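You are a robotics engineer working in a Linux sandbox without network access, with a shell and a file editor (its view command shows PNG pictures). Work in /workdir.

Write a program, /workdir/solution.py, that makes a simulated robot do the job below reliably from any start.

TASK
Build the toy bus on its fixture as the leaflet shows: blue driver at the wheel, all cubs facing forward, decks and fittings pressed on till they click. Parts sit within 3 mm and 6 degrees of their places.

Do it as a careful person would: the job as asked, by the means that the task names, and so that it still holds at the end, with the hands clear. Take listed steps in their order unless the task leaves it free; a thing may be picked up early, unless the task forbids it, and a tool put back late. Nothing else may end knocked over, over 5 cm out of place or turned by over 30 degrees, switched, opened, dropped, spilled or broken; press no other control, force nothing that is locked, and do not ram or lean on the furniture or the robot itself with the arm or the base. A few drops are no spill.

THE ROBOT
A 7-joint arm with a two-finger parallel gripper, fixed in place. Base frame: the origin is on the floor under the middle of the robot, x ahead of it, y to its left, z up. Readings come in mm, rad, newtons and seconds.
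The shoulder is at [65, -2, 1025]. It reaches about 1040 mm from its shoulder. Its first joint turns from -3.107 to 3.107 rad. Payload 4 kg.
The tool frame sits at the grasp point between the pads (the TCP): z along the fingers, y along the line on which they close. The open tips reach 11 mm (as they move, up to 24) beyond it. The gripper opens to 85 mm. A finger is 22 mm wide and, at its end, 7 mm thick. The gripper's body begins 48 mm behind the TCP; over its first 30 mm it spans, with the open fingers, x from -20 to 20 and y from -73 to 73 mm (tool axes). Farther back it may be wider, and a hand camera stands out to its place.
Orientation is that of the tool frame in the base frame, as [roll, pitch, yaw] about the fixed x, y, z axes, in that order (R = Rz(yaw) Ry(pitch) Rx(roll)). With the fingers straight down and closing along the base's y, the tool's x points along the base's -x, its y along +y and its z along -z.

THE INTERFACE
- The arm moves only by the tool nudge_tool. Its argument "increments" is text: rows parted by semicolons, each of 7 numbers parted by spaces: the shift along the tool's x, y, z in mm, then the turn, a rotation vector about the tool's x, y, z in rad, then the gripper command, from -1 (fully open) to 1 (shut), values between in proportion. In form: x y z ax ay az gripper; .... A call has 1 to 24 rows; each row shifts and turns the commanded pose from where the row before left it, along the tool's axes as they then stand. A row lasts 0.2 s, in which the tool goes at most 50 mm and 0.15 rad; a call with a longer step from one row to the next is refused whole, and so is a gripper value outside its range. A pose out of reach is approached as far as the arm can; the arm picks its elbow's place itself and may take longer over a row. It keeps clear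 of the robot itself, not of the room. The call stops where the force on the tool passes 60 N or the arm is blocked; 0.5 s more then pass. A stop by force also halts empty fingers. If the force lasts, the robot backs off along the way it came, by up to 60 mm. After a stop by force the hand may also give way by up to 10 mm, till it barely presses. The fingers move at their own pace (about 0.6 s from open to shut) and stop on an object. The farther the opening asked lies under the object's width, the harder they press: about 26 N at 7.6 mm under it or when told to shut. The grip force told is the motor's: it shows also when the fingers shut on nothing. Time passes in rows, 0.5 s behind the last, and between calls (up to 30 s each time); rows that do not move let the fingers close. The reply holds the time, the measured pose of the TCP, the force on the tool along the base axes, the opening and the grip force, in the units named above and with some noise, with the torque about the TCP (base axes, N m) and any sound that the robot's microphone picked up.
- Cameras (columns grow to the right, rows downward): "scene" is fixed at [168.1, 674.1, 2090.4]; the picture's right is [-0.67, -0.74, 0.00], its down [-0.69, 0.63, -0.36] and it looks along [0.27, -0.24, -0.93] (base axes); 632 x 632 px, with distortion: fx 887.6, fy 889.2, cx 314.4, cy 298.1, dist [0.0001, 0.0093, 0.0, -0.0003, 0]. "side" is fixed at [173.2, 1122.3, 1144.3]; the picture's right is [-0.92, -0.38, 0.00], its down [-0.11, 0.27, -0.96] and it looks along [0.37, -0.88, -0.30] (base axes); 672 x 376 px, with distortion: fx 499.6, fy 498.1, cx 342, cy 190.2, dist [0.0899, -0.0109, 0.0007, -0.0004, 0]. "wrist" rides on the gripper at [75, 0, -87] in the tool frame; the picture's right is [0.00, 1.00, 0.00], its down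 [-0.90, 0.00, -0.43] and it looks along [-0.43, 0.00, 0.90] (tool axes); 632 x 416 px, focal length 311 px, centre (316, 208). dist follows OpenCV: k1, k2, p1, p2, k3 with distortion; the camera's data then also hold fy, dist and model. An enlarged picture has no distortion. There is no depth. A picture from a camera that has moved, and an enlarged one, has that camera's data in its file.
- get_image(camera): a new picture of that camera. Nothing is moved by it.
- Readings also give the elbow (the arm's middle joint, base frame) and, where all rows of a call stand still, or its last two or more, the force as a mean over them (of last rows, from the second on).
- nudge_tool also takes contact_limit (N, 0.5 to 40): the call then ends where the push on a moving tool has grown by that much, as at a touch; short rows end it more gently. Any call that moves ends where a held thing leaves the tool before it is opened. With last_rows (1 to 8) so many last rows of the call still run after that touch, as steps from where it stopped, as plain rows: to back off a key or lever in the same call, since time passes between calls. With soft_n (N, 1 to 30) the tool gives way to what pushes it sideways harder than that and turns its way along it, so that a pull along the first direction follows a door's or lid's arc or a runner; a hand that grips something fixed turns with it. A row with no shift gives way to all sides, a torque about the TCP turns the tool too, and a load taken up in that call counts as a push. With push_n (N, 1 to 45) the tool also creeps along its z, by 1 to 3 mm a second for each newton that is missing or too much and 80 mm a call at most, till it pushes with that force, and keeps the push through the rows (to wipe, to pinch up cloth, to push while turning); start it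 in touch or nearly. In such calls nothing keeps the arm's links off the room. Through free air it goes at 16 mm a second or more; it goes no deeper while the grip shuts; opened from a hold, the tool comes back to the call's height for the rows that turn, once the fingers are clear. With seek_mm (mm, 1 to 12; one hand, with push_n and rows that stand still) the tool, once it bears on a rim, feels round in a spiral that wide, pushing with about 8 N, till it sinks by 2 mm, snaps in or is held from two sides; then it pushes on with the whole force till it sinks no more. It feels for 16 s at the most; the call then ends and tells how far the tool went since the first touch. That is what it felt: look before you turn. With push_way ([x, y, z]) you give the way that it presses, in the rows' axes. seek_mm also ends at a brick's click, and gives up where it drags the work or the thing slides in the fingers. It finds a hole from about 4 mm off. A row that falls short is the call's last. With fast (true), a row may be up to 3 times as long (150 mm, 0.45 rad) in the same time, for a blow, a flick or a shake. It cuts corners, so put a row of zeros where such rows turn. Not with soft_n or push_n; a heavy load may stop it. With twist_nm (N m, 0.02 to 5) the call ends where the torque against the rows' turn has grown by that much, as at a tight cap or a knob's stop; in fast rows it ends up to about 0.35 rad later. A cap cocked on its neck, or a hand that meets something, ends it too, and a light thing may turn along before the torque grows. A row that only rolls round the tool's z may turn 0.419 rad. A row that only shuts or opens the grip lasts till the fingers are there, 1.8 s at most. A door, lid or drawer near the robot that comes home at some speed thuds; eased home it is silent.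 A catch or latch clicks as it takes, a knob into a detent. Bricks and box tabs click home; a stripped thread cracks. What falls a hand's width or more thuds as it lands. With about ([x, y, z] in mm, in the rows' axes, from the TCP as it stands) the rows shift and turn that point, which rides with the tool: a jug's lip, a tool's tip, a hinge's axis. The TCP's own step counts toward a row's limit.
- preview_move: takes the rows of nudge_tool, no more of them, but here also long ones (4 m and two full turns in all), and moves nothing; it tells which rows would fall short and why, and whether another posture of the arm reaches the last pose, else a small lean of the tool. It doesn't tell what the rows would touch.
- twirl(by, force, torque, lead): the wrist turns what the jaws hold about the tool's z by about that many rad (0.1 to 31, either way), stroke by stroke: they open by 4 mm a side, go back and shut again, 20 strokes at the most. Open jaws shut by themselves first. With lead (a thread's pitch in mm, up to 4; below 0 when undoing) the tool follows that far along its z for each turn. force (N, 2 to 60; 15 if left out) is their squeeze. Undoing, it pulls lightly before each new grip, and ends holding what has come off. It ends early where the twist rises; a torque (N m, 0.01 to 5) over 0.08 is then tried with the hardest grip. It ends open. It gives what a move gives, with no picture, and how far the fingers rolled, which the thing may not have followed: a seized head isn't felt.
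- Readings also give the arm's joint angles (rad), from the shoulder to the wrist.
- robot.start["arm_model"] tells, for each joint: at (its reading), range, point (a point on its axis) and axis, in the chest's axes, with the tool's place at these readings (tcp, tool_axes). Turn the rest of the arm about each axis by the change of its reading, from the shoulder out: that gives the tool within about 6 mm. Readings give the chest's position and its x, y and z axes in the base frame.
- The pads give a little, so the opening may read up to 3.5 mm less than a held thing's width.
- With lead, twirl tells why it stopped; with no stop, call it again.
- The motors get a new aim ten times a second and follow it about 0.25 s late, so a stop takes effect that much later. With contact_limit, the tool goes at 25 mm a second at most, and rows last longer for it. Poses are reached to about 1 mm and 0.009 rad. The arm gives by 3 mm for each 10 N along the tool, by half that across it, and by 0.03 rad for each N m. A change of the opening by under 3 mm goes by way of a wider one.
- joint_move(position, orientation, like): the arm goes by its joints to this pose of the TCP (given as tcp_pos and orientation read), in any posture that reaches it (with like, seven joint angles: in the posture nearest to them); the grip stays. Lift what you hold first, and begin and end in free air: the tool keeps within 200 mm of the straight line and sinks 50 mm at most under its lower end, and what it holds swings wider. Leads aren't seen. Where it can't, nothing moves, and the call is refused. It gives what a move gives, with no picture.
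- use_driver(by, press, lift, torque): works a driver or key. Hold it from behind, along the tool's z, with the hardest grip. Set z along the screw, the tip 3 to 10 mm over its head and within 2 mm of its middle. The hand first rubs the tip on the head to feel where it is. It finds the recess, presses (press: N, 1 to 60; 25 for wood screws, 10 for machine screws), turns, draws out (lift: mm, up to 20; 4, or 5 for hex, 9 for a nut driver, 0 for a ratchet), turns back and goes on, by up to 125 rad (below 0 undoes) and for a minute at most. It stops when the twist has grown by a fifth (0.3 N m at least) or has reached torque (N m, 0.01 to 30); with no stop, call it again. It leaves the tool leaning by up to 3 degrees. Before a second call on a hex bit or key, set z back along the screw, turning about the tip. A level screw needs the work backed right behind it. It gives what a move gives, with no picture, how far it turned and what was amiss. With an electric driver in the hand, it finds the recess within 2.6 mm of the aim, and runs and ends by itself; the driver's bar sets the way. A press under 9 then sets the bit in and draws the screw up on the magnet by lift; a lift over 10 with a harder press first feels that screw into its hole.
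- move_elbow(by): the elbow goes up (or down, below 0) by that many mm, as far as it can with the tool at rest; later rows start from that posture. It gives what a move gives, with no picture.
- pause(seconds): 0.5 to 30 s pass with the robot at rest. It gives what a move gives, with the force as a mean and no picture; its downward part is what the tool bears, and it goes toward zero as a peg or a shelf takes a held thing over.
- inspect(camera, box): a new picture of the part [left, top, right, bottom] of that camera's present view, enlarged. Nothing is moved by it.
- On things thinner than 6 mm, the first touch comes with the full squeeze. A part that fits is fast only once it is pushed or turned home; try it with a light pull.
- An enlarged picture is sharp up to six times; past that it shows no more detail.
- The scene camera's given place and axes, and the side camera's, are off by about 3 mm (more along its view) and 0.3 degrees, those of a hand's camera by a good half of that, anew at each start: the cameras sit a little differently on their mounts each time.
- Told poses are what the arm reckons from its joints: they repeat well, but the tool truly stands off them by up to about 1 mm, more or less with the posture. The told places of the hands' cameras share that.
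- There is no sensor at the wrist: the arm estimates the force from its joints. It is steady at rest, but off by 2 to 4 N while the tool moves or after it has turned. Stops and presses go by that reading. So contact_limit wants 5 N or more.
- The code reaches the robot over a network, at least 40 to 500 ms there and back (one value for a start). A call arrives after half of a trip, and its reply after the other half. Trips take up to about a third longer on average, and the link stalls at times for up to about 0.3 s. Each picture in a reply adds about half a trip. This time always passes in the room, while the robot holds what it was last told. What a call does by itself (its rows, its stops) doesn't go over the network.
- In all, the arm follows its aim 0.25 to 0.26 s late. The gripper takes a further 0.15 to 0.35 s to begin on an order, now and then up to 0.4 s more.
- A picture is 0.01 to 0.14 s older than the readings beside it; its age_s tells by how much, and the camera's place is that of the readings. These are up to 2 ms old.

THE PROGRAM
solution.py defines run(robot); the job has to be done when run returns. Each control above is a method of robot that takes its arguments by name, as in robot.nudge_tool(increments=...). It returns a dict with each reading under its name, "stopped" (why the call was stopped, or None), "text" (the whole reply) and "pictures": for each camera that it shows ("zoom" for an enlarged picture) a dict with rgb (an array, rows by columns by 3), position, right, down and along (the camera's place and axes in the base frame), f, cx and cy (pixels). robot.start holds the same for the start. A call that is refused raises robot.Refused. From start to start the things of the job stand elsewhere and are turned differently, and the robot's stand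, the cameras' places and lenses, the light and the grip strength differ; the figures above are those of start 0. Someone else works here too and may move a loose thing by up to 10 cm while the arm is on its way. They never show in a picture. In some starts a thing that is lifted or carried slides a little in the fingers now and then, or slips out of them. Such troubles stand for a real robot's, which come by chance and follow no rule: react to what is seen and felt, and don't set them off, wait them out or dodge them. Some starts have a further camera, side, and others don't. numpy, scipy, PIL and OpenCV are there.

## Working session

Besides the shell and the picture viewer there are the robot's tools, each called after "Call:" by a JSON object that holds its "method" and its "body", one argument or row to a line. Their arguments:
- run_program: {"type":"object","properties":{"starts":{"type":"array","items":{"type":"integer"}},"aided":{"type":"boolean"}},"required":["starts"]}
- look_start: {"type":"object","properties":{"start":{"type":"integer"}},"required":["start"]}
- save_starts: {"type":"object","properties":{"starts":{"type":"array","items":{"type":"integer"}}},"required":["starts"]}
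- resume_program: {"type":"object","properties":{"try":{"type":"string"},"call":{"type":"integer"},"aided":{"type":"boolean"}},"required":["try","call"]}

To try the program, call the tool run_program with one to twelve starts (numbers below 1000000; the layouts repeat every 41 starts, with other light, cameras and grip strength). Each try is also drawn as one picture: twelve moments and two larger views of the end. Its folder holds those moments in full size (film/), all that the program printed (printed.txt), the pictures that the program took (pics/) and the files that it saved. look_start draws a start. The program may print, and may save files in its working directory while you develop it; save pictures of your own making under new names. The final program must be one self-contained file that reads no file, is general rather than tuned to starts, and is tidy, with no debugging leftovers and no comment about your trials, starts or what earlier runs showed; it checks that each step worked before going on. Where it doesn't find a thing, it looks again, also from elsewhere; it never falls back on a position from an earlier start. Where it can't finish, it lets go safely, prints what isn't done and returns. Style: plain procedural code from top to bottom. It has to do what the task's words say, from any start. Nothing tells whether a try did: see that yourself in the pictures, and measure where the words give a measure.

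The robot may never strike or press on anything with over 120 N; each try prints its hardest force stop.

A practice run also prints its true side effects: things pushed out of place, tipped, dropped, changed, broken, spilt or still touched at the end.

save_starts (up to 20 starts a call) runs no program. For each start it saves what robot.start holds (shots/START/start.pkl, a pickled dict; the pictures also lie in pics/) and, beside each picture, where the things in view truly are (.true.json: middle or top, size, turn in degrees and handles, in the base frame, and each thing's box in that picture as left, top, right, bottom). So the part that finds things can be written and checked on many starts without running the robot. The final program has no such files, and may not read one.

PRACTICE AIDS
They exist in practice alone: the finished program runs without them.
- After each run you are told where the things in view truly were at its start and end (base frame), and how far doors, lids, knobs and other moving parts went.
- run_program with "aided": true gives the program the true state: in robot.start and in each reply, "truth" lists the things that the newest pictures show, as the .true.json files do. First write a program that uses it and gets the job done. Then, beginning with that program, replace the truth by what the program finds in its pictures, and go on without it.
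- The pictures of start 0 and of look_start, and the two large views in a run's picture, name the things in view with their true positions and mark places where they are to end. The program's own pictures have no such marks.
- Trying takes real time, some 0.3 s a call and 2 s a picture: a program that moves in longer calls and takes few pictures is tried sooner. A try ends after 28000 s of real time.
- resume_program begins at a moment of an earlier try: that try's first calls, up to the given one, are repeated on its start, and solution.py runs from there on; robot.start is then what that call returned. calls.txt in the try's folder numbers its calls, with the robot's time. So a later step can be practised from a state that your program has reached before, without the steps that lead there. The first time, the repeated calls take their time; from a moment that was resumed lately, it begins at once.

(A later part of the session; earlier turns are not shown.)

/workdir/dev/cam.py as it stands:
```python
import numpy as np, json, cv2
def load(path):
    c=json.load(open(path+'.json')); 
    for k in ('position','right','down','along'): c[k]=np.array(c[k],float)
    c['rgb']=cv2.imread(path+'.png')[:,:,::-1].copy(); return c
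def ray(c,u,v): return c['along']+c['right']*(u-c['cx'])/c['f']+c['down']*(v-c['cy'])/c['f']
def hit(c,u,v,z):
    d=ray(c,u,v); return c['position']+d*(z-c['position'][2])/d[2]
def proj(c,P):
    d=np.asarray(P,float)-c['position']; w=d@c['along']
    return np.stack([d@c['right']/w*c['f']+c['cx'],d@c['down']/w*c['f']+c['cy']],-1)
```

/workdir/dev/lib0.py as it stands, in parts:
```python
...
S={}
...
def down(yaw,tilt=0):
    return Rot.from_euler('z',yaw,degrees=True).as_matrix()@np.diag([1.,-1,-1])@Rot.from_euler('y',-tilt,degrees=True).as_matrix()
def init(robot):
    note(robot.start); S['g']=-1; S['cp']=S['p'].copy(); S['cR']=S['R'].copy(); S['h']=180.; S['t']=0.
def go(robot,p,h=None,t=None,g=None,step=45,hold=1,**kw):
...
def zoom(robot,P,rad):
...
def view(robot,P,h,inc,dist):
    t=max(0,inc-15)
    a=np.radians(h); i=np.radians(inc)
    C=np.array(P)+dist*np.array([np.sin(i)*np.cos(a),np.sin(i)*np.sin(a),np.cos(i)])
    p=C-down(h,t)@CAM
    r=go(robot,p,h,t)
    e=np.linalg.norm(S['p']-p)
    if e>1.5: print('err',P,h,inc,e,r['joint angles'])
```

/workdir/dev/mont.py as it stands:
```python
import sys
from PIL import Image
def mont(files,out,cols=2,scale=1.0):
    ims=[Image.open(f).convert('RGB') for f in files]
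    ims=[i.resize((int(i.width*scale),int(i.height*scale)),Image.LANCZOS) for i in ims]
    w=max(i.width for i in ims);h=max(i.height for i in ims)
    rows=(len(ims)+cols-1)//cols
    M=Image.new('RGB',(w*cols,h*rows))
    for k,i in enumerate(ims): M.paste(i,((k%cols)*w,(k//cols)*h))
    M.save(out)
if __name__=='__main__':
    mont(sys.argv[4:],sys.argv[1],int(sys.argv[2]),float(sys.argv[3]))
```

Call:
{"method": "run_program", "body": {
  "starts": [0]
}}

```text
start 0: the program ran to its end; ended at 253 s after 217 calls; force stops 0; side effects: none; picture: runs/004_start0/film.png
truly, at the start (base frame, mm): bus chassis middle [405.0, 492.0, 750.0], turned 6.0 degrees; ballast weight middle [682.0, 319.0, 746.0], turned -64.0 degrees; wheel set middle [465.0, 36.0, 763.0], turned -90.0 degrees; wheel set middle [465.0, -26.0, 763.0], turned -90.0 degrees; windscreen middle [452.0, 191.0, 755.0], turned 34.0 degrees; blue driver cub middle [620.0, 297.0, 761.0], turned -51.0 degrees; green passenger cub middle [612.0, 226.0, 761.0], turned -91.0 degrees; green passenger cub middle [573.0, 118.0, 761.0], turned -173.0 degrees; orange passenger cub middle [701.0, 116.0, 761.0], turned -74.0 degrees; orange passenger cub middle [721.0, 42.0, 761.0], turned 133.0 degrees; orange passenger cub middle [654.0, 42.0, 761.0], turned 61.0 degrees; lower deck middle [570.0, 526.0, 759.0], turned -91.0 degrees; steering wheel middle [574.0, 360.0, 748.0], turned -70.0 degrees; deck pillar middle [484.0, 322.0, 765.0], turned 44.0 degrees; deck pillar middle [689.0, 238.0, 765.0], turned -13.0 degrees; deck pillar middle [702.0, 196.0, 765.0], turned 116.0 degrees
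truly, at the end (base frame, mm): bus chassis middle [405.0, 492.0, 750.0], turned 6.0 degrees; ballast weight middle [682.0, 319.0, 746.0], turned -64.0 degrees; wheel set middle [465.0, 36.0, 763.0], turned -90.0 degrees; wheel set middle [465.0, -26.0, 763.0], turned -90.0 degrees; windscreen middle [452.0, 191.0, 755.0], turned 34.0 degrees; blue driver cub middle [620.0, 297.0, 761.0], turned -51.0 degrees; green passenger cub middle [612.0, 226.0, 761.0], turned -91.0 degrees; green passenger cub middle [573.0, 118.0, 761.0], turned -173.0 degrees; orange passenger cub middle [701.0, 116.0, 761.0], turned -74.0 degrees; orange passenger cub middle [721.0, 42.0, 761.0], turned 133.0 degrees; orange passenger cub middle [654.0, 42.0, 761.0], turned 61.0 degrees; lower deck middle [570.0, 526.0, 759.0], turned -91.0 degrees; steering wheel middle [574.0, 360.0, 748.0], turned -70.0 degrees; deck pillar middle [484.0, 322.0, 765.0], turned 44.0 degrees; deck pillar middle [689.0, 238.0, 765.0], turned -13.0 degrees; deck pillar middle [702.0, 196.0, 765.0], turned 116.0 degrees
, 0.693, 0.532, 1.67, -0.658, 1.592, -0.435]
err [594, -7, 748] -90 50 279.13349200146433 [-0.515, 0.703, 0.562, 1.714, -0.571, 1.583, -0.276]
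err [594, -7, 748] -90 20 280.2714694817738 [0.042, 0.318, 0.668, 2.014, -0.323, 1.108, -0.763]
err [654, 42, 761] -90 20 278.6755281923564 [0.159, 0.375, 0.614, 1.88, -0.374, 1.171, -0.937]
err [484, 322, 765] -90 20 294.2614482791963 [0.826, -0.033, 0.171, 2.128, -0.257, 1.026, -2.087]
err [682, 319, 746] -90 20 287.03953041119195 [0.628, 0.412, 0.354, 1.726, -0.407, 1.11, -1.667]
err [574, 360, 748] -90 20 293.87819099609806 [0.846, 0.215, 0.305, 1.932, -0.344, 1.019, -1.929]
err [452, 191, 755] -90 20 290.50087835495634 [0.707, -0.253, 0.426, 2.361, -0.14, 1.059, -1.789]
err [455, 272, 750] -90 20 293.8879339438212 [0.791, -0.141, 0.206, 2.285, -0.237, 0.991, -2.021]
err [465, 5, 760] -90 20 279.8800064764443 [0.6, -0.185, 1.206, 2.128, 0.07, 1.285, -1.011]
err [708, 534, 750] -90 20 293.0570047681832 [0.962, 0.677, 0.536, 1.134, -0.559, 1.422, -2.002]
err [570, 526, 765] -90 20 296.45594866856396 [1.246, 0.379, 0.583, 1.473, -0.442, 1.323, -2.161]
err [405, 492, 750] -90 20 302.5957432899169 [1.585, 0.075, 0.463, 1.826, -0.243, 1.122, -2.599]
err [552, 249, 750] -90 20 281.8322545494798 [1.312, -0.141, 1.077, 1.894, -0.099, 1.375, -1.787]
err [552, 249, 750] -130 35 282.26689219023615 [0.859, -0.531, 0.646, 2.199, -0.023, 1.162, -2.527]
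err [405, 492, 750] -130 35 302.8308869083742 [0.028, -0.375, -0.965, 2.098, -0.508, 0.92, -3.063]
err [570, 526, 765] -130 35 339.2932604378915 [-0.817, -0.117, -1.665, 1.951, -0.358, 0.838, -2.96]
err [708, 534, 750] -130 35 483.94573466642373 [-0.812, -0.117, -1.663, 1.953, -0.358, 0.836, -2.962]
err [465, 5, 760] -130 35 352.9561321431826 [0.012, -0.677, -0.066, 2.351, -0.421, 1.337, -2.279]
err [455, 272, 750] -130 35 345.2538954111545 [-0.091, -0.326, -1.07, 2.119, -0.522, 0.85, -3.012]
err [452, 191, 755] -130 35 340.1639463286468 [0.086, -0.492, -0.635, 2.283, -0.6, 0.99, -2.73]
err [574, 360, 748] -130 35 374.839323420261 [-0.752, -0.141, -1.674, 2.016, -0.384, 0.764, -3.002]
err [682, 319, 746] -130 35 479.6871687419611 [-0.749, -0.141, -1.672, 2.018, -0.384, 0.763, -3.004]
err [484, 322, 765] -130 35 341.5256223144176 [-0.311, -0.258, -1.29, 2.037, -0.473, 0.833, -3.042]
err [654, 42, 761] -130 35 324.2047075867037 [-0.309, -0.016, -0.202, 2.224, -0.499, 0.918, -1.874]
err [594, -7, 748] -130 35 326.36190215681853 [-0.431, -0.124, -0.044, 2.367, -0.483, 0.99, -1.613]
```

```bash
cd /workdir; head -20 runs/004_start0/printed.txt; ls runs/004_start0 | head; ls
```

```text
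err [552, 249, 750] 150 0 1.5536528984266509 [0.443, 0.742, 0.194, 0.944, -0.131, 1.47, 2.328]
err [570, 526, 765] 150 0 58.76342960233835 [0.745, 1.255, 0.169, 0.033, -0.169, 1.852, 1.878]
err [708, 534, 750] 150 0 195.25653562482137 [0.742, 1.255, 0.197, 0.037, -0.195, 1.843, 1.883]
err [465, 5, 760] 150 0 194.79677991774054 [0.157, 0.051, 0.382, 2.135, -0.035, 0.958, 2.861]
err [455, 272, 750] 150 0 194.32736086300366 [0.733, 0.284, 0.082, 2.073, -0.037, 0.778, 1.988]
err [452, 191, 755] 150 0 194.0101844124503 [0.55, 0.182, 0.113, 2.197, -0.038, 0.756, 2.203]
err [574, 360, 748] 150 0 194.45275307894215 [0.717, 0.569, 0.091, 1.587, -0.061, 0.983, 2.009]
err [682, 319, 746] 150 0 193.8259799732293 [0.532, 0.716, 0.098, 1.312, -0.075, 1.112, 2.19]
err [484, 322, 765] 150 0 194.6888387712392 [0.801, 0.36, 0.105, 1.887, -0.049, 0.888, 1.944]
err [654, 42, 761] 150 0 194.14080662993882 [0.089, 0.513, 0.197, 1.658, -0.124, 0.981, 2.768]
err [594, -7, 748] 150 0 193.86895485289276 [-0.028, 0.424, 0.19, 1.862, -0.112, 0.86, 2.892]
err [594, -7, 748] 150 50 170.6732373714729 [1.051, 0.232, 0.988, 2.531, 0.586, 0.122, 1.932]
err [654, 42, 761] 150 50 169.18808267165878 [0.913, 0.309, 0.705, 2.306, 0.428, 0.288, 1.957]
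err [484, 322, 765] 150 50 178.37455042553788 [1.693, 0.379, 0.517, 1.927, 0.33, 0.974, 1.213]
err [682, 319, 746] 150 50 172.47732477713774 [1.208, 0.623, 0.482, 1.682, 0.241, 0.794, 1.63]
err [574, 360, 748] 150 50 177.4511876159672 [1.48, 0.552, 0.504, 1.744, 0.258, 0.909, 1.414]
err [452, 191, 755] 150 50 176.7633850371043 [1.632, 0.12, 0.377, 2.337, 0.546, 0.862, 0.962]
err [455, 272, 750] 150 50 178.68247044015862 [1.614, 0.284, 0.325, 2.11, 0.45, 0.927, 1.014]
err [465, 5, 760] 150 50 160.12139231998788 [-0.461, 0.602, -2.182, 2.536, 0.789, 1.461, 0.429]
err [708, 534, 750] 150 50 164.72860885468998 [1.11, 1.319, -0.932, 0.037, 1.396, 1.812, 1.585]
calls.txt
film
film.png
geo0.pkl
pics
printed.txt
solution.py
dev
pics
runs
shots
solution.py
start0
```

```bash
cd /workdir; python3 - <<'E'
import sys; sys.path.insert(0,'dev')
from cam import *
import pickle
for s in range(20):
    T=json.load(open(f'shots/{s}/pics/000_scene.true.json'))['things']
    c=load(f'shots/{s}/pics/000_scene')
    hsv=cv2.cvtColor(c['rgb'],cv2.COLOR_RGB2HSV)
    m=((hsv[...,0]>15)&(hsv[...,0]<32)&(hsv[...,1]>170)&(hsv[...,2]>120)).astype(np.uint8)
    n,l,st,ce=cv2.connectedComponentsWithStats(m)
    for k in np.argsort(-st[1:,4])[:1]+1:
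        vv,uu=np.nonzero(l==k); P=np.array([hit(c,u,v,752) for u,v in zip(uu,vv)])[:,:2].astype(np.float32)
        (x,y),(a,b),an=cv2.minAreaRect(P)
        if a<b: a,b,an=b,a,an+90
        T.append({'name':'upper','centre':[round(x),round(y),0],'yaw':round(an)})
    out=[]
    for t in T:
        x,y,_=t['centre']; d=np.hypot(x-65,y+2); az=np.degrees(np.arctan2(y+2,x-65))
        if d>700: out.append('%s %.0f rel%.0f'%(t['name'][:8],d,(t['yaw']-az+90)%180-90))
    w=[t['centre'] for t in T if t['name']=='wheel set'][0]
    print(s,w[:2],'; '.join(out))
d=pickle.load(open('shots/0/start.pkl','rb'))['arm_model']
P=np.array(d['point']);print(np.linalg.norm(P[3]-P[1]),np.linalg.norm(P[5]-P[3]),np.linalg.norm(d['tcp']-P[5]))
E
```

```text
0 [465.0, 36.0] lower de 731 rel43; upper 837 rel-67
1 [415.0, 36.0] windscre 765 rel72; upper 726 rel28
2 [465.0, -64.0] upper 805 rel76
3 [465.0, -14.0] upper 704 rel67
4 [515.0, 86.0] bus chas 707 rel12; blue dri 743 rel-46; green pa 715 rel-13; green pa 767 rel41; lower de 769 rel63; upper 900 rel29
5 [565.0, 36.0] windscre 811 rel61; blue dri 728 rel-2; green pa 796 rel61; green pa 717 rel75; orange p 715 rel-28; lower de 774 rel47; deck pil 709 rel-22; upper 849 rel50
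6 [515.0, 36.0] ballast  736 rel44; windscre 780 rel-48; blue dri 722 rel49; green pa 701 rel-75; orange p 703 rel-66; lower de 731 rel44; deck pil 707 rel66; upper 896 rel-29
7 [365.0, -64.0] 
8 [465.0, 36.0] ballast  702 rel-87; upper 810 rel72
9 [415.0, 136.0] blue dri 763 rel23; lower de 737 rel30; upper 800 rel25
10 [365.0, -14.0] 
11 [515.0, -14.0] windscre 746 rel-40; blue dri 749 rel-16; upper 833 rel-62
12 [515.0, 86.0] windscre 815 rel-58; green pa 773 rel-74; green pa 712 rel13; orange p 718 rel78; lower de 765 rel37; upper 936 rel-30
13 [465.0, 136.0] bus chas 746 rel65; ballast  767 rel-64; blue dri 760 rel36; lower de 747 rel34; upper 908 rel-0
14 [565.0, -14.0] ballast  758 rel43; windscre 714 rel5; blue dri 700 rel-60; green pa 792 rel63; orange p 715 rel-16; orange p 757 rel-76; lower de 707 rel-62; deck pil 701 rel42; upper 914 rel41
15 [465.0, 86.0] windscre 710 rel45; blue dri 772 rel20; green pa 713 rel-20; lower de 710 rel44; deck pil 727 rel-47; upper 805 rel47
16 [565.0, 36.0] bus chas 707 rel84; blue dri 777 rel53; green pa 707 rel20; orange p 819 rel-82; lower de 802 rel60; deck pil 703 rel15; deck pil 746 rel86; upper 873 rel40
17 [515.0, -64.0] green pa 717 rel86; orange p 789 rel50
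18 [465.0, -14.0] upper 760 rel-65
19 [415.0, -64.0] 
420.80305369614416 314.4662462014008 309.5002100160838
```

```bash
cd /workdir; python3 dev/mont.py dev/m1.png 3 1 runs/004_start0/pics/00{1,2,3,5,6,7}_zoom.png
```

```text
Traceback (most recent call last):
  File "/workdir/dev/mont.py", line 12, in <module>
    mont(sys.argv[4:],sys.argv[1],int(sys.argv[2]),float(sys.argv[3]))
    ~~~~^^^^^^^^^^^^^^^^^^^^^^^^^^^^^^^^^^^^^^^^^^^^^^^^^^^^^^^^^^^^^^
  File "/workdir/dev/mont.py", line 4, in mont
    ims=[Image.open(f).convert('RGB') for f in files]
         ~~~~~~~~~~^^^
FileNotFoundError: [Errno 2] No such file or directory: 'runs/004_start0/pics/001_zoom.png'
```

View /workdir/dev/m1.png

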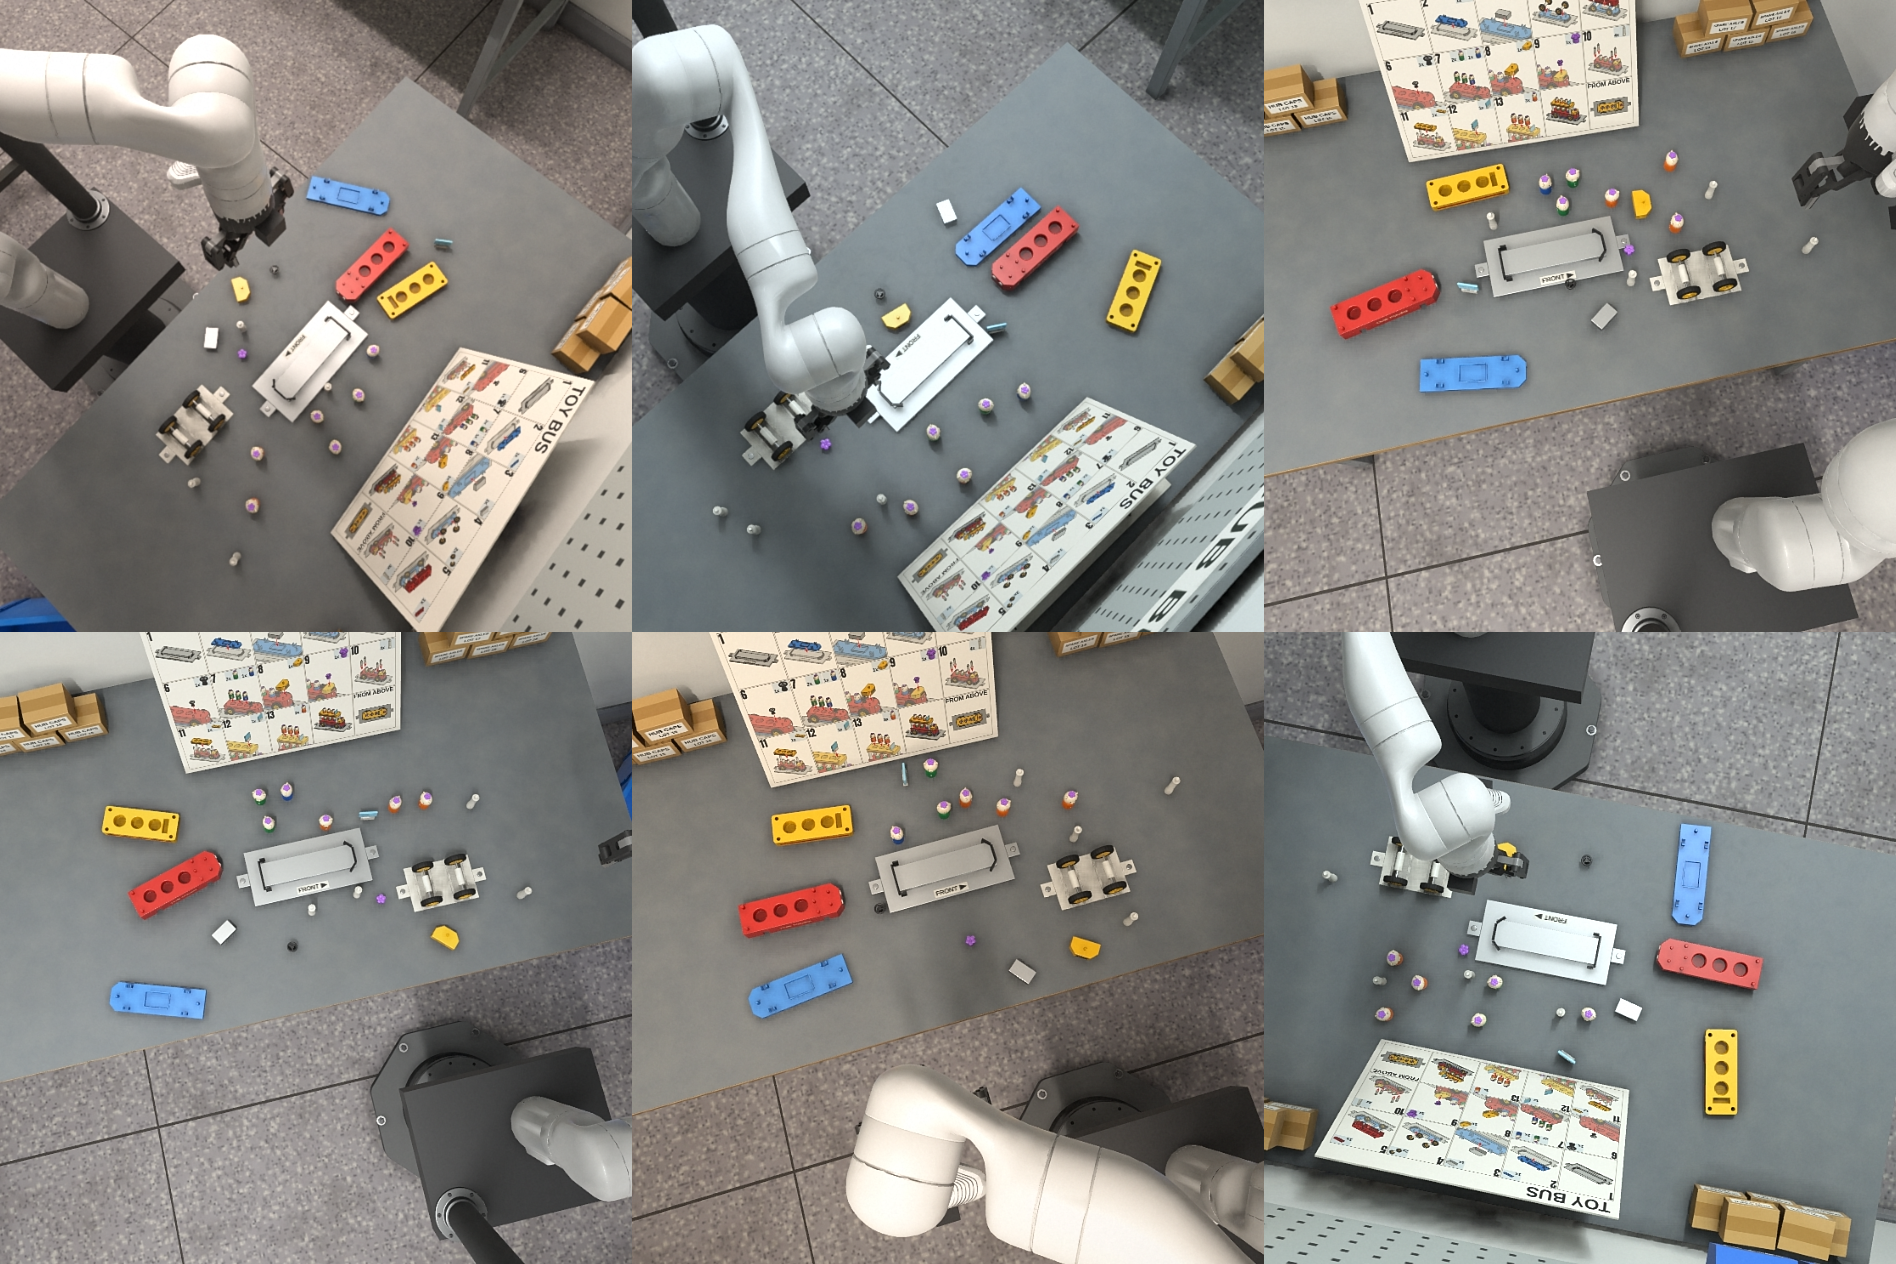

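```bash
cd /workdir; ls runs/004_start0/pics | wc -l; python3 - <<'E'
import sys; sys.path.insert(0,'dev')
from cam import *
for s in (19,10):
  c=load(f'shots/{s}/pics/000_scene')
  xs=np.arange(200,800,1.); ys=np.arange(-300,600,1.)
  Y,X=np.meshgrid(ys[::-1],xs[::-1])
  uv=proj(c,np.stack([X,Y,np.full_like(X,750)],-1)).astype(np.float32)
  im=cv2.remap(c['rgb'],uv[...,0],uv[...,1],cv2.INTER_CUBIC)
  for x in range(200,800,100): cv2.putText(im,str(x),(0,799-x),0,0.4,(255,255,0)); cv2.line(im,(0,799-x),(8,799-x),(255,255,0))
  for y in range(-300,600,100): cv2.putText(im,str(y),(599-y,590),0,0.4,(255,255,0)); cv2.line(im,(599-y,592),(599-y,600),(255,255,0))
  cv2.imwrite(f'dev/t{s}.png',im[:,:,::-1])
print([(t['name'],t['centre'],t['yaw']) for t in json.load(open(f'shots/19/pics/000_scene.true.json'))['things']])
E
python3 dev/mont.py dev/m1.png 2 1 dev/t19.png dev/t10.png
```

```text
222
[('bus chassis', [383.0, 328.0, 750.0], 5.0), ('ballast weight', [302.0, 229.0, 746.0], 147.0), ('wheel set', [415.0, -64.0, 763.0], -90.0), ('wheel set', [415.0, -126.0, 763.0], -90.0), ('windscreen', [632.0, 156.0, 755.0], 172.0), ('blue driver cub', [595.0, 221.0, 761.0], 56.0), ('green passenger cub', [577.0, 120.0, 761.0], 77.0), ('green passenger cub', [531.0, 17.0, 761.0], -65.0), ('orange passenger cub', [626.0, 13.0, 761.0], -94.0), ('orange passenger cub', [579.0, 22.0, 761.0], -117.0), ('orange passenger cub', [486.0, -199.0, 761.0], 73.0), ('lower deck', [517.0, 384.0, 759.0], -92.0), ('steering wheel', [430.0, 234.0, 748.0], 97.0), ('deck pillar', [378.0, 190.0, 765.0], -79.0), ('deck pillar', [476.0, 2.0, 765.0], 96.0), ('deck pillar', [336.0, -91.0, 765.0], -136.0)]
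```

View /workdir/dev/m1.png

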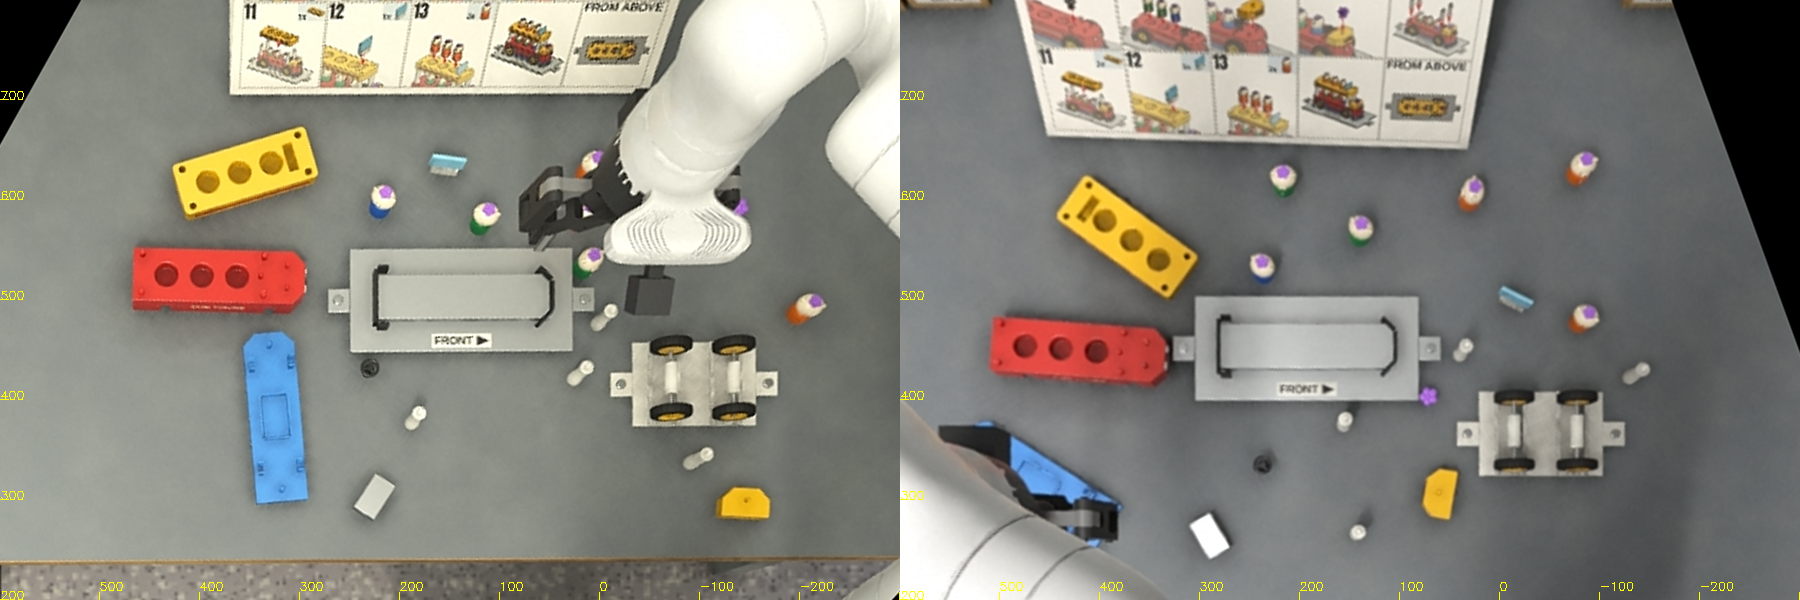

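```bash
cd /workdir; python3 -c "
import json
print([(t['name'],t['centre'],t['yaw']) for t in json.load(open(f'shots/10/pics/000_scene.true.json'))['things']])"
python3 - <<'E'
s=open('dev/lib0.py').read()
s=s.replace("""    r=go(robot,p,h,t)
    e=np.linalg.norm(S['p']-p)
    if e>1.5: print('err',P,h,inc,e,r['joint angles'])
""","""    w=p-down(h,t)[:,2]*309.5-np.array([65,-2,1025])
    az=np.degrees(np.arctan2(w[1],w[0]))
    if not 290<np.linalg.norm(w)<715 or abs(h-az)>150 or np.hypot(w[0],w[1])<200: return False
    r=go(robot,p,h,t,hold=2)
    e=S['p']-p; a=Rot.from_matrix(S['R']@down(h,t).T).as_rotvec()
    print('err',P,h,inc,e.round(1),a.round(4),r['joint angles'],r['force'])
    if np.linalg.norm(e)>3: S['cp']=S['p'].copy(); S['cR']=S['R'].copy()
    return True
""")
open('dev/lib0.py','w').write(s)
E
cat dev/lib0.py > solution.py; cat >> solution.py <<'E'
def run(robot):
    init(robot)
    go(robot,[400,300,1000])
    tr={t['name']:t['centre'] for t in robot.start['truth']} if isinstance(robot.start['truth'],list) else None
    T=[('chassis',tr['bus chassis'],62,250),('lower',tr['lower deck'],65,250),('upper',[562,372,750],55,230),('cub',tr['blue driver cub'],26,210),('fix',[450,190,750],90,300),
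       ('screen',tr['windscreen'],22,210),('wheels',[365,-45,760],65,250),('flower',[403,71,748],18,210),('bonnet',[305,60,750],22,210),('steer',tr['steering wheel'],20,210),
       ('pillar',[373,156,765],28,210),('ballast',tr['ballast weight'],22,210)]
    out={}
    for h,inc in [(150,15),(140,50),(90,55),(90,20),(45,50),(0,25),(0,0),(-45,50),(-90,55),(-90,20)]:
        for n,P,rad,dist in T:
            if view(robot,P,h,inc,dist):
                out[(n,h,inc)]=zoom(robot,P,rad)
        T=T[::-1]
    pickle.dump(out,open('geo10.pkl','wb'))
E
```

```text
[('bus chassis', [316.0, 460.0, 750.0], 57.0), ('ballast weight', [262.0, 287.0, 746.0], -149.0), ('wheel set', [365.0, -14.0, 763.0], -90.0), ('wheel set', [365.0, -76.0, 763.0], -90.0), ('windscreen', [497.0, -16.0, 755.0], 154.0), ('blue driver cub', [526.0, 233.0, 761.0], 57.0), ('green passenger cub', [564.0, 137.0, 761.0], 57.0), ('green passenger cub', [612.0, 213.0, 761.0], -97.0), ('orange passenger cub', [599.0, 27.0, 761.0], -180.0), ('orange passenger cub', [478.0, -84.0, 761.0], 58.0), ('orange passenger cub', [625.0, -81.0, 761.0], -81.0), ('lower deck', [443.0, 413.0, 759.0], -94.0), ('steering wheel', [333.0, 234.0, 748.0], 102.0), ('deck pillar', [374.0, 153.0, 765.0], -1.0), ('deck pillar', [422.0, -135.0, 765.0], -149.0), ('deck pillar', [445.0, 36.0, 765.0], 166.0)]
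```

Call:
{"method": "run_program", "body": {
  "starts": [10],
  "aided": true
}}

```text
start 10: the program ran to its end; ended at 223 s after 207 calls; force stops 0; side effects: none; picture: runs/005_start10/film.png
truly, at the start (base frame, mm): bus chassis middle [316.0, 460.0, 750.0], turned 57.0 degrees; ballast weight middle [262.0, 287.0, 746.0], turned -149.0 degrees; wheel set middle [365.0, -14.0, 763.0], turned -90.0 degrees; wheel set middle [365.0, -76.0, 763.0], turned -90.0 degrees; windscreen middle [497.0, -16.0, 755.0], turned 154.0 degrees; blue driver cub middle [526.0, 233.0, 761.0], turned 57.0 degrees; green passenger cub middle [564.0, 137.0, 761.0], turned 57.0 degrees; green passenger cub middle [612.0, 213.0, 761.0], turned -97.0 degrees; orange passenger cub middle [599.0, 27.0, 761.0], turned -180.0 degrees; orange passenger cub middle [478.0, -84.0, 761.0], turned 58.0 degrees; orange passenger cub middle [625.0, -81.0, 761.0], turned -81.0 degrees; lower deck middle [443.0, 413.0, 759.0], turned -94.0 degrees; steering wheel middle [333.0, 234.0, 748.0], turned 102.0 degrees; deck pillar middle [374.0, 153.0, 765.0], turned -1.0 degrees; deck pillar middle [422.0, -135.0, 765.0], turned -149.0 degrees; deck pillar middle [445.0, 36.0, 765.0], turned 166.0 degrees
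truly, at the end (base frame, mm): bus chassis middle [316.0, 460.0, 750.0], turned 57.0 degrees; ballast weight middle [262.0, 287.0, 746.0], turned -149.0 degrees; wheel set middle [365.0, -14.0, 763.0], turned -90.0 degrees; wheel set middle [365.0, -76.0, 763.0], turned -90.0 degrees; windscreen middle [497.0, -16.0, 755.0], turned 154.0 degrees; blue driver cub middle [526.0, 233.0, 761.0], turned 57.0 degrees; green passenger cub middle [564.0, 137.0, 761.0], turned 57.0 degrees; green passenger cub middle [612.0, 213.0, 761.0], turned -97.0 degrees; orange passenger cub middle [599.0, 27.0, 761.0], turned -180.0 degrees; orange passenger cub middle [478.0, -84.0, 761.0], turned 58.0 degrees; orange passenger cub middle [625.0, -81.0, 761.0], turned -81.0 degrees; lower deck middle [443.0, 413.0, 759.0], turned -94.0 degrees; steering wheel middle [333.0, 234.0, 748.0], turned 102.0 degrees; deck pillar middle [374.0, 153.0, 765.0], turned -1.0 degrees; deck pillar middle [422.0, -135.0, 765.0], turned -149.0 degrees; deck pillar middle [445.0, 36.0, 765.0], turned 166.0 degrees
019  0.0012 -0.0022] [0.393, 0.794, 0.707, 1.789, -1.239, 1.333, -0.642] [-0.2, -0.6, -0.8]
err [450, 190, 750] -90 55 [ 0.6  0.2 -1.1] [ 0.0019  0.0012 -0.0022] [0.199, 0.656, 0.812, 1.941, -1.023, 1.442, -0.435] [0.5, -1.7, -2.7]
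err [497.0, -16.0, 755.0] -90 55 [ 0.9  0.6 -0.9] [ 0.0019  0.0012 -0.0022] [-0.113, 0.906, 0.773, 1.611, -1.012, 1.599, -0.337] [0.6, -1.3, -4.1]
err [365, -45, 760] -90 55 [ 0.9  0.4 -0.5] [ 0.0019  0.0012 -0.0022] [-0.29, 0.782, 0.862, 1.824, -0.794, 1.599, -0.052] [-0.1, -2.8, -1.8]
err [403, 71, 748] -90 55 [ 0.6  0.4 -0.5] [ 0.0019  0.0012 -0.0022] [0.044, 0.75, 0.798, 2.059, -1.019, 1.389, -0.164] [0.2, -1.6, -1.0]
err [305, 60, 750] -90 55 [ 0.5  0.6 -1. ] [ 0.0019  0.0012 -0.0022] [-0.065, 0.677, 0.866, 2.304, -0.904, 1.3, 0.082] [-0.2, -1.0, -2.4]
err [373, 156, 765] -90 55 [ 1.1  0.7 -0.1] [ 0.0019  0.0012 -0.0012] [0.262, 0.618, 0.801, 2.246, -1.094, 1.271, -0.239] [-0.8, -1.1, -1.3]
err [262.0, 287.0, 746.0] -90 20 [ 0.8  0.2 -0.8] [-0.0013 -0.0006  0.0037] [1.812, 0.663, 1.312, 2.157, -0.911, 0.969, -1.538] [1.7, 0.0, -1.1]
err [373, 156, 765] -90 20 [ 1.2 -0.5 -0.9] [-0.0003  0.0016  0.0039] [1.304, 0.595, 1.288, 2.115, -0.803, 1.009, -1.138] [1.2, -1.0, -2.3]
err [333.0, 234.0, 748.0] -90 20 [ 0.8  0.8 -0.6] [-0.0003  0.0016  0.0039] [1.52, 0.646, 1.253, 2.117, -0.876, 0.976, -1.337] [-0.5, -0.7, -0.9]
err [403, 71, 748] -90 20 [ 1.3  0.1 -1.2] [-0.0003  0.0016  0.0039] [0.99, 0.618, 1.215, 2.122, -0.827, 0.986, -0.864] [1.1, -1.6, -2.7]
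err [365, -45, 760] -90 20 [ 0.6  0.  -0.3] [-0.0003  0.0016  0.0039] [0.773, 0.438, 1.363, 2.145, -0.59, 1.04, -0.646] [1.4, 1.3, -1.3]
err [497.0, -16.0, 755.0] -90 20 [ 0.7  0.9 -0.9] [-0.0003  0.0016  0.0039] [0.618, 0.742, 1.117, 1.82, -0.824, 1.147, -0.752] [1.0, 0.3, -1.7]
err [450, 190, 750] -90 20 [ 0.6  0.2 -0.1] [-0.0013  0.0016  0.0039] [1.169, 0.613, 1.29, 1.778, -0.71, 1.267, -1.248] [1.2, -0.6, -1.5]
err [526.0, 233.0, 761.0] -90 20 [ 0.5  0.6 -1. ] [-0.0013  0.0016  0.0039] [1.03, 0.876, 1.115, 1.539, -0.902, 1.269, -1.326] [0.9, -1.0, -2.4]
err [562, 372, 750] -90 20 [ 0.2  0.5 -0.7] [-0.0003  0.0016  0.0039] [1.026, 1.025, 1.065, 1.093, -0.939, 1.433, -1.682] [-0.4, 0.2, -1.7]
err [443.0, 413.0, 759.0] -90 20 [ 0.1  0.3 -0.3] [-0.0003  0.0016  0.0039] [1.342, 0.883, 1.143, 1.381, -0.887, 1.36, -1.747] [0.1, -0.5, -0.8]
err [316.0, 460.0, 750.0] -90 20 [ 0.4  0.  -0.5] [-0.0003 -0.0006  0.0037] [1.674, 0.841, 1.194, 1.56, -0.888, 1.271, -1.911] [1.0, -0.1, -1.0]
```

```bash
cd /workdir; ls runs runs/005_start10; cp runs/005_start10/geo10.pkl dev/; python3 - <<'E'
import pickle, numpy as np, cv2
G=pickle.load(open('dev/geo10.pkl','rb'))
from collections import Counter
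print(Counter(k[0] for k in G))
k=next(iter(G)); print({a:b for a,b in G[k].items() if a!='rgb'})
def sheet(keys,out,cols=3):
    ims=[G[k]['rgb'][:,:,::-1].copy() for k in keys]
    rows=(len(ims)+cols-1)//cols
    M=np.zeros((rows*420,cols*636,3),np.uint8)
    for i,(k,im) in enumerate(zip(keys,ims)):
        cv2.putText(im,str(k),(5,15),0,0.5,(0,255,255))
        M[i//cols*420:i//cols*420+im.shape[0],i%cols*636:i%cols*636+im.shape[1]]=im
    cv2.imwrite(out,M)
sheet([(n,0,25) for n in ['fix','chassis','lower','upper','wheels','cub','screen','flower','bonnet','steer','pillar','ballast'] if (n,0,25) in G],'dev/m1.png')
E
head -12 runs/005_start10/printed.txt
```

```text
runs:
002_start0
003_start0
004_start0
005_start10

runs/005_start10:
calls.txt
film
film.png
geo10.pkl
pics
printed.txt
solution.py
Counter({'pillar': 10, 'cub': 9, 'fix': 9, 'flower': 9, 'steer': 9, 'ballast': 9, 'screen': 9, 'chassis': 8, 'lower': 8, 'upper': 8, 'wheels': 8, 'bonnet': 7})
{'position': array([259.9, 492.8, 992.4]), 'right': array([0.4993, 0.8664, 0.0022]), 'down': array([ 0.7811, -0.4512,  0.4316]), 'along': array([ 0.375 , -0.2138, -0.902 ]), 'f': 823.0, 'cx': 317.3, 'cy': 360.1, 'age_s': 0.051, 'tcp': array([324.6, 455.4, 904.3]), 'R': array([[-8.67026721e-01,  4.98261010e-01,  7.93557858e-04],
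       [ 4.98261642e-01,  8.67025622e-01,  1.38087264e-03],
       [ 0.00000000e+00,  1.59265292e-03, -9.99998732e-01]]), 'q': [1.133, 0.635, 0.154, 1.436, -0.103, 1.077, 1.658]}
err [316.0, 460.0, 750.0] 150 15 [-0.3  0.5 -0.2] [ 0.0014 -0.0008  0.002 ] [1.133, 0.635, 0.154, 1.436, -0.103, 1.077, 1.658] [0.8, -0.2, -1.0]
err [443.0, 413.0, 759.0] 150 15 [ 0.6  0.  -0.6] [ 0.0014 -0.0008  0.002 ] [0.887, 0.712, 0.159, 1.258, -0.112, 1.178, 1.897] [-0.4, 0.5, -1.2]
err [562, 372, 750] 150 15 [-0.1 -0.1 -0.8] [ 0.0014 -0.0008  0.002 ] [0.665, 0.901, 0.129, 0.97, -0.106, 1.276, 2.065] [-0.5, -0.6, 0.3]
err [526.0, 233.0, 761.0] 150 15 [ 0.5  0.1 -0. ] [ 0.0014 -0.0008  0.002 ] [0.518, 0.682, 0.154, 1.447, -0.115, 1.019, 2.281] [0.8, -0.1, -0.6]
err [450, 190, 750] 150 15 [ 0.4  0.4 -0.4] [ 0.0031 -0.0018  0.002 ] [0.555, 0.382, 0.14, 1.7, -0.061, 1.061, 2.224] [-0.2, -0.6, -1.5]
err [403, 71, 748] 150 15 [0.2 0.3 0.2] [ 0.0031 -0.0018  0.002 ] [0.29, 0.394, 0.168, 2.047, -0.103, 0.705, 2.562] [0.1, -0.6, 0.1]
err [305, 60, 750] 150 15 [ 0.3  0.2 -0.2] [ 0.0031 -0.0018  0.002 ] [0.307, 0.216, 0.148, 2.334, -0.061, 0.592, 2.51] [0.7, -0.4, -0.3]
err [333.0, 234.0, 748.0] 150 15 [ 0.4  0.5 -0.3] [ 0.0014 -0.0008  0.002 ] [0.747, 0.396, 0.124, 2.042, -0.075, 0.705, 2.044] [0.2, -0.5, -1.8]
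err [373, 156, 765] 150 15 [0.3 0.  0.2] [ 0.0031 -0.0018  0.002 ] [0.51, 0.353, 0.129, 2.037, -0.068, 0.754, 2.279] [0.5, -0.5, -1.6]
err [262.0, 287.0, 746.0] 150 15 [-0.4 -0.2 -0.7] [ 0.0014 -0.0008  0.002 ] [0.956, 0.377, 0.079, 2.087, -0.045, 0.677, 1.772] [1.0, 0.2, -0.3]
err [262.0, 287.0, 746.0] 140 50 [-0.1  0.9 -0. ] [ 0.0022 -0.002   0.0006] [1.876, 0.691, 0.552, 1.895, 0.229, 0.96, 0.902] [1.2, 1.2, -1.6]
err [373, 156, 765] 140 50 [-0.6  0.1 -0.7] [ 0.0009 -0.0009 -0.0005] [1.669, 0.531, 0.721, 2.218, 0.45, 0.644, 1.056] [1.0, -0.9, -1.5]
```

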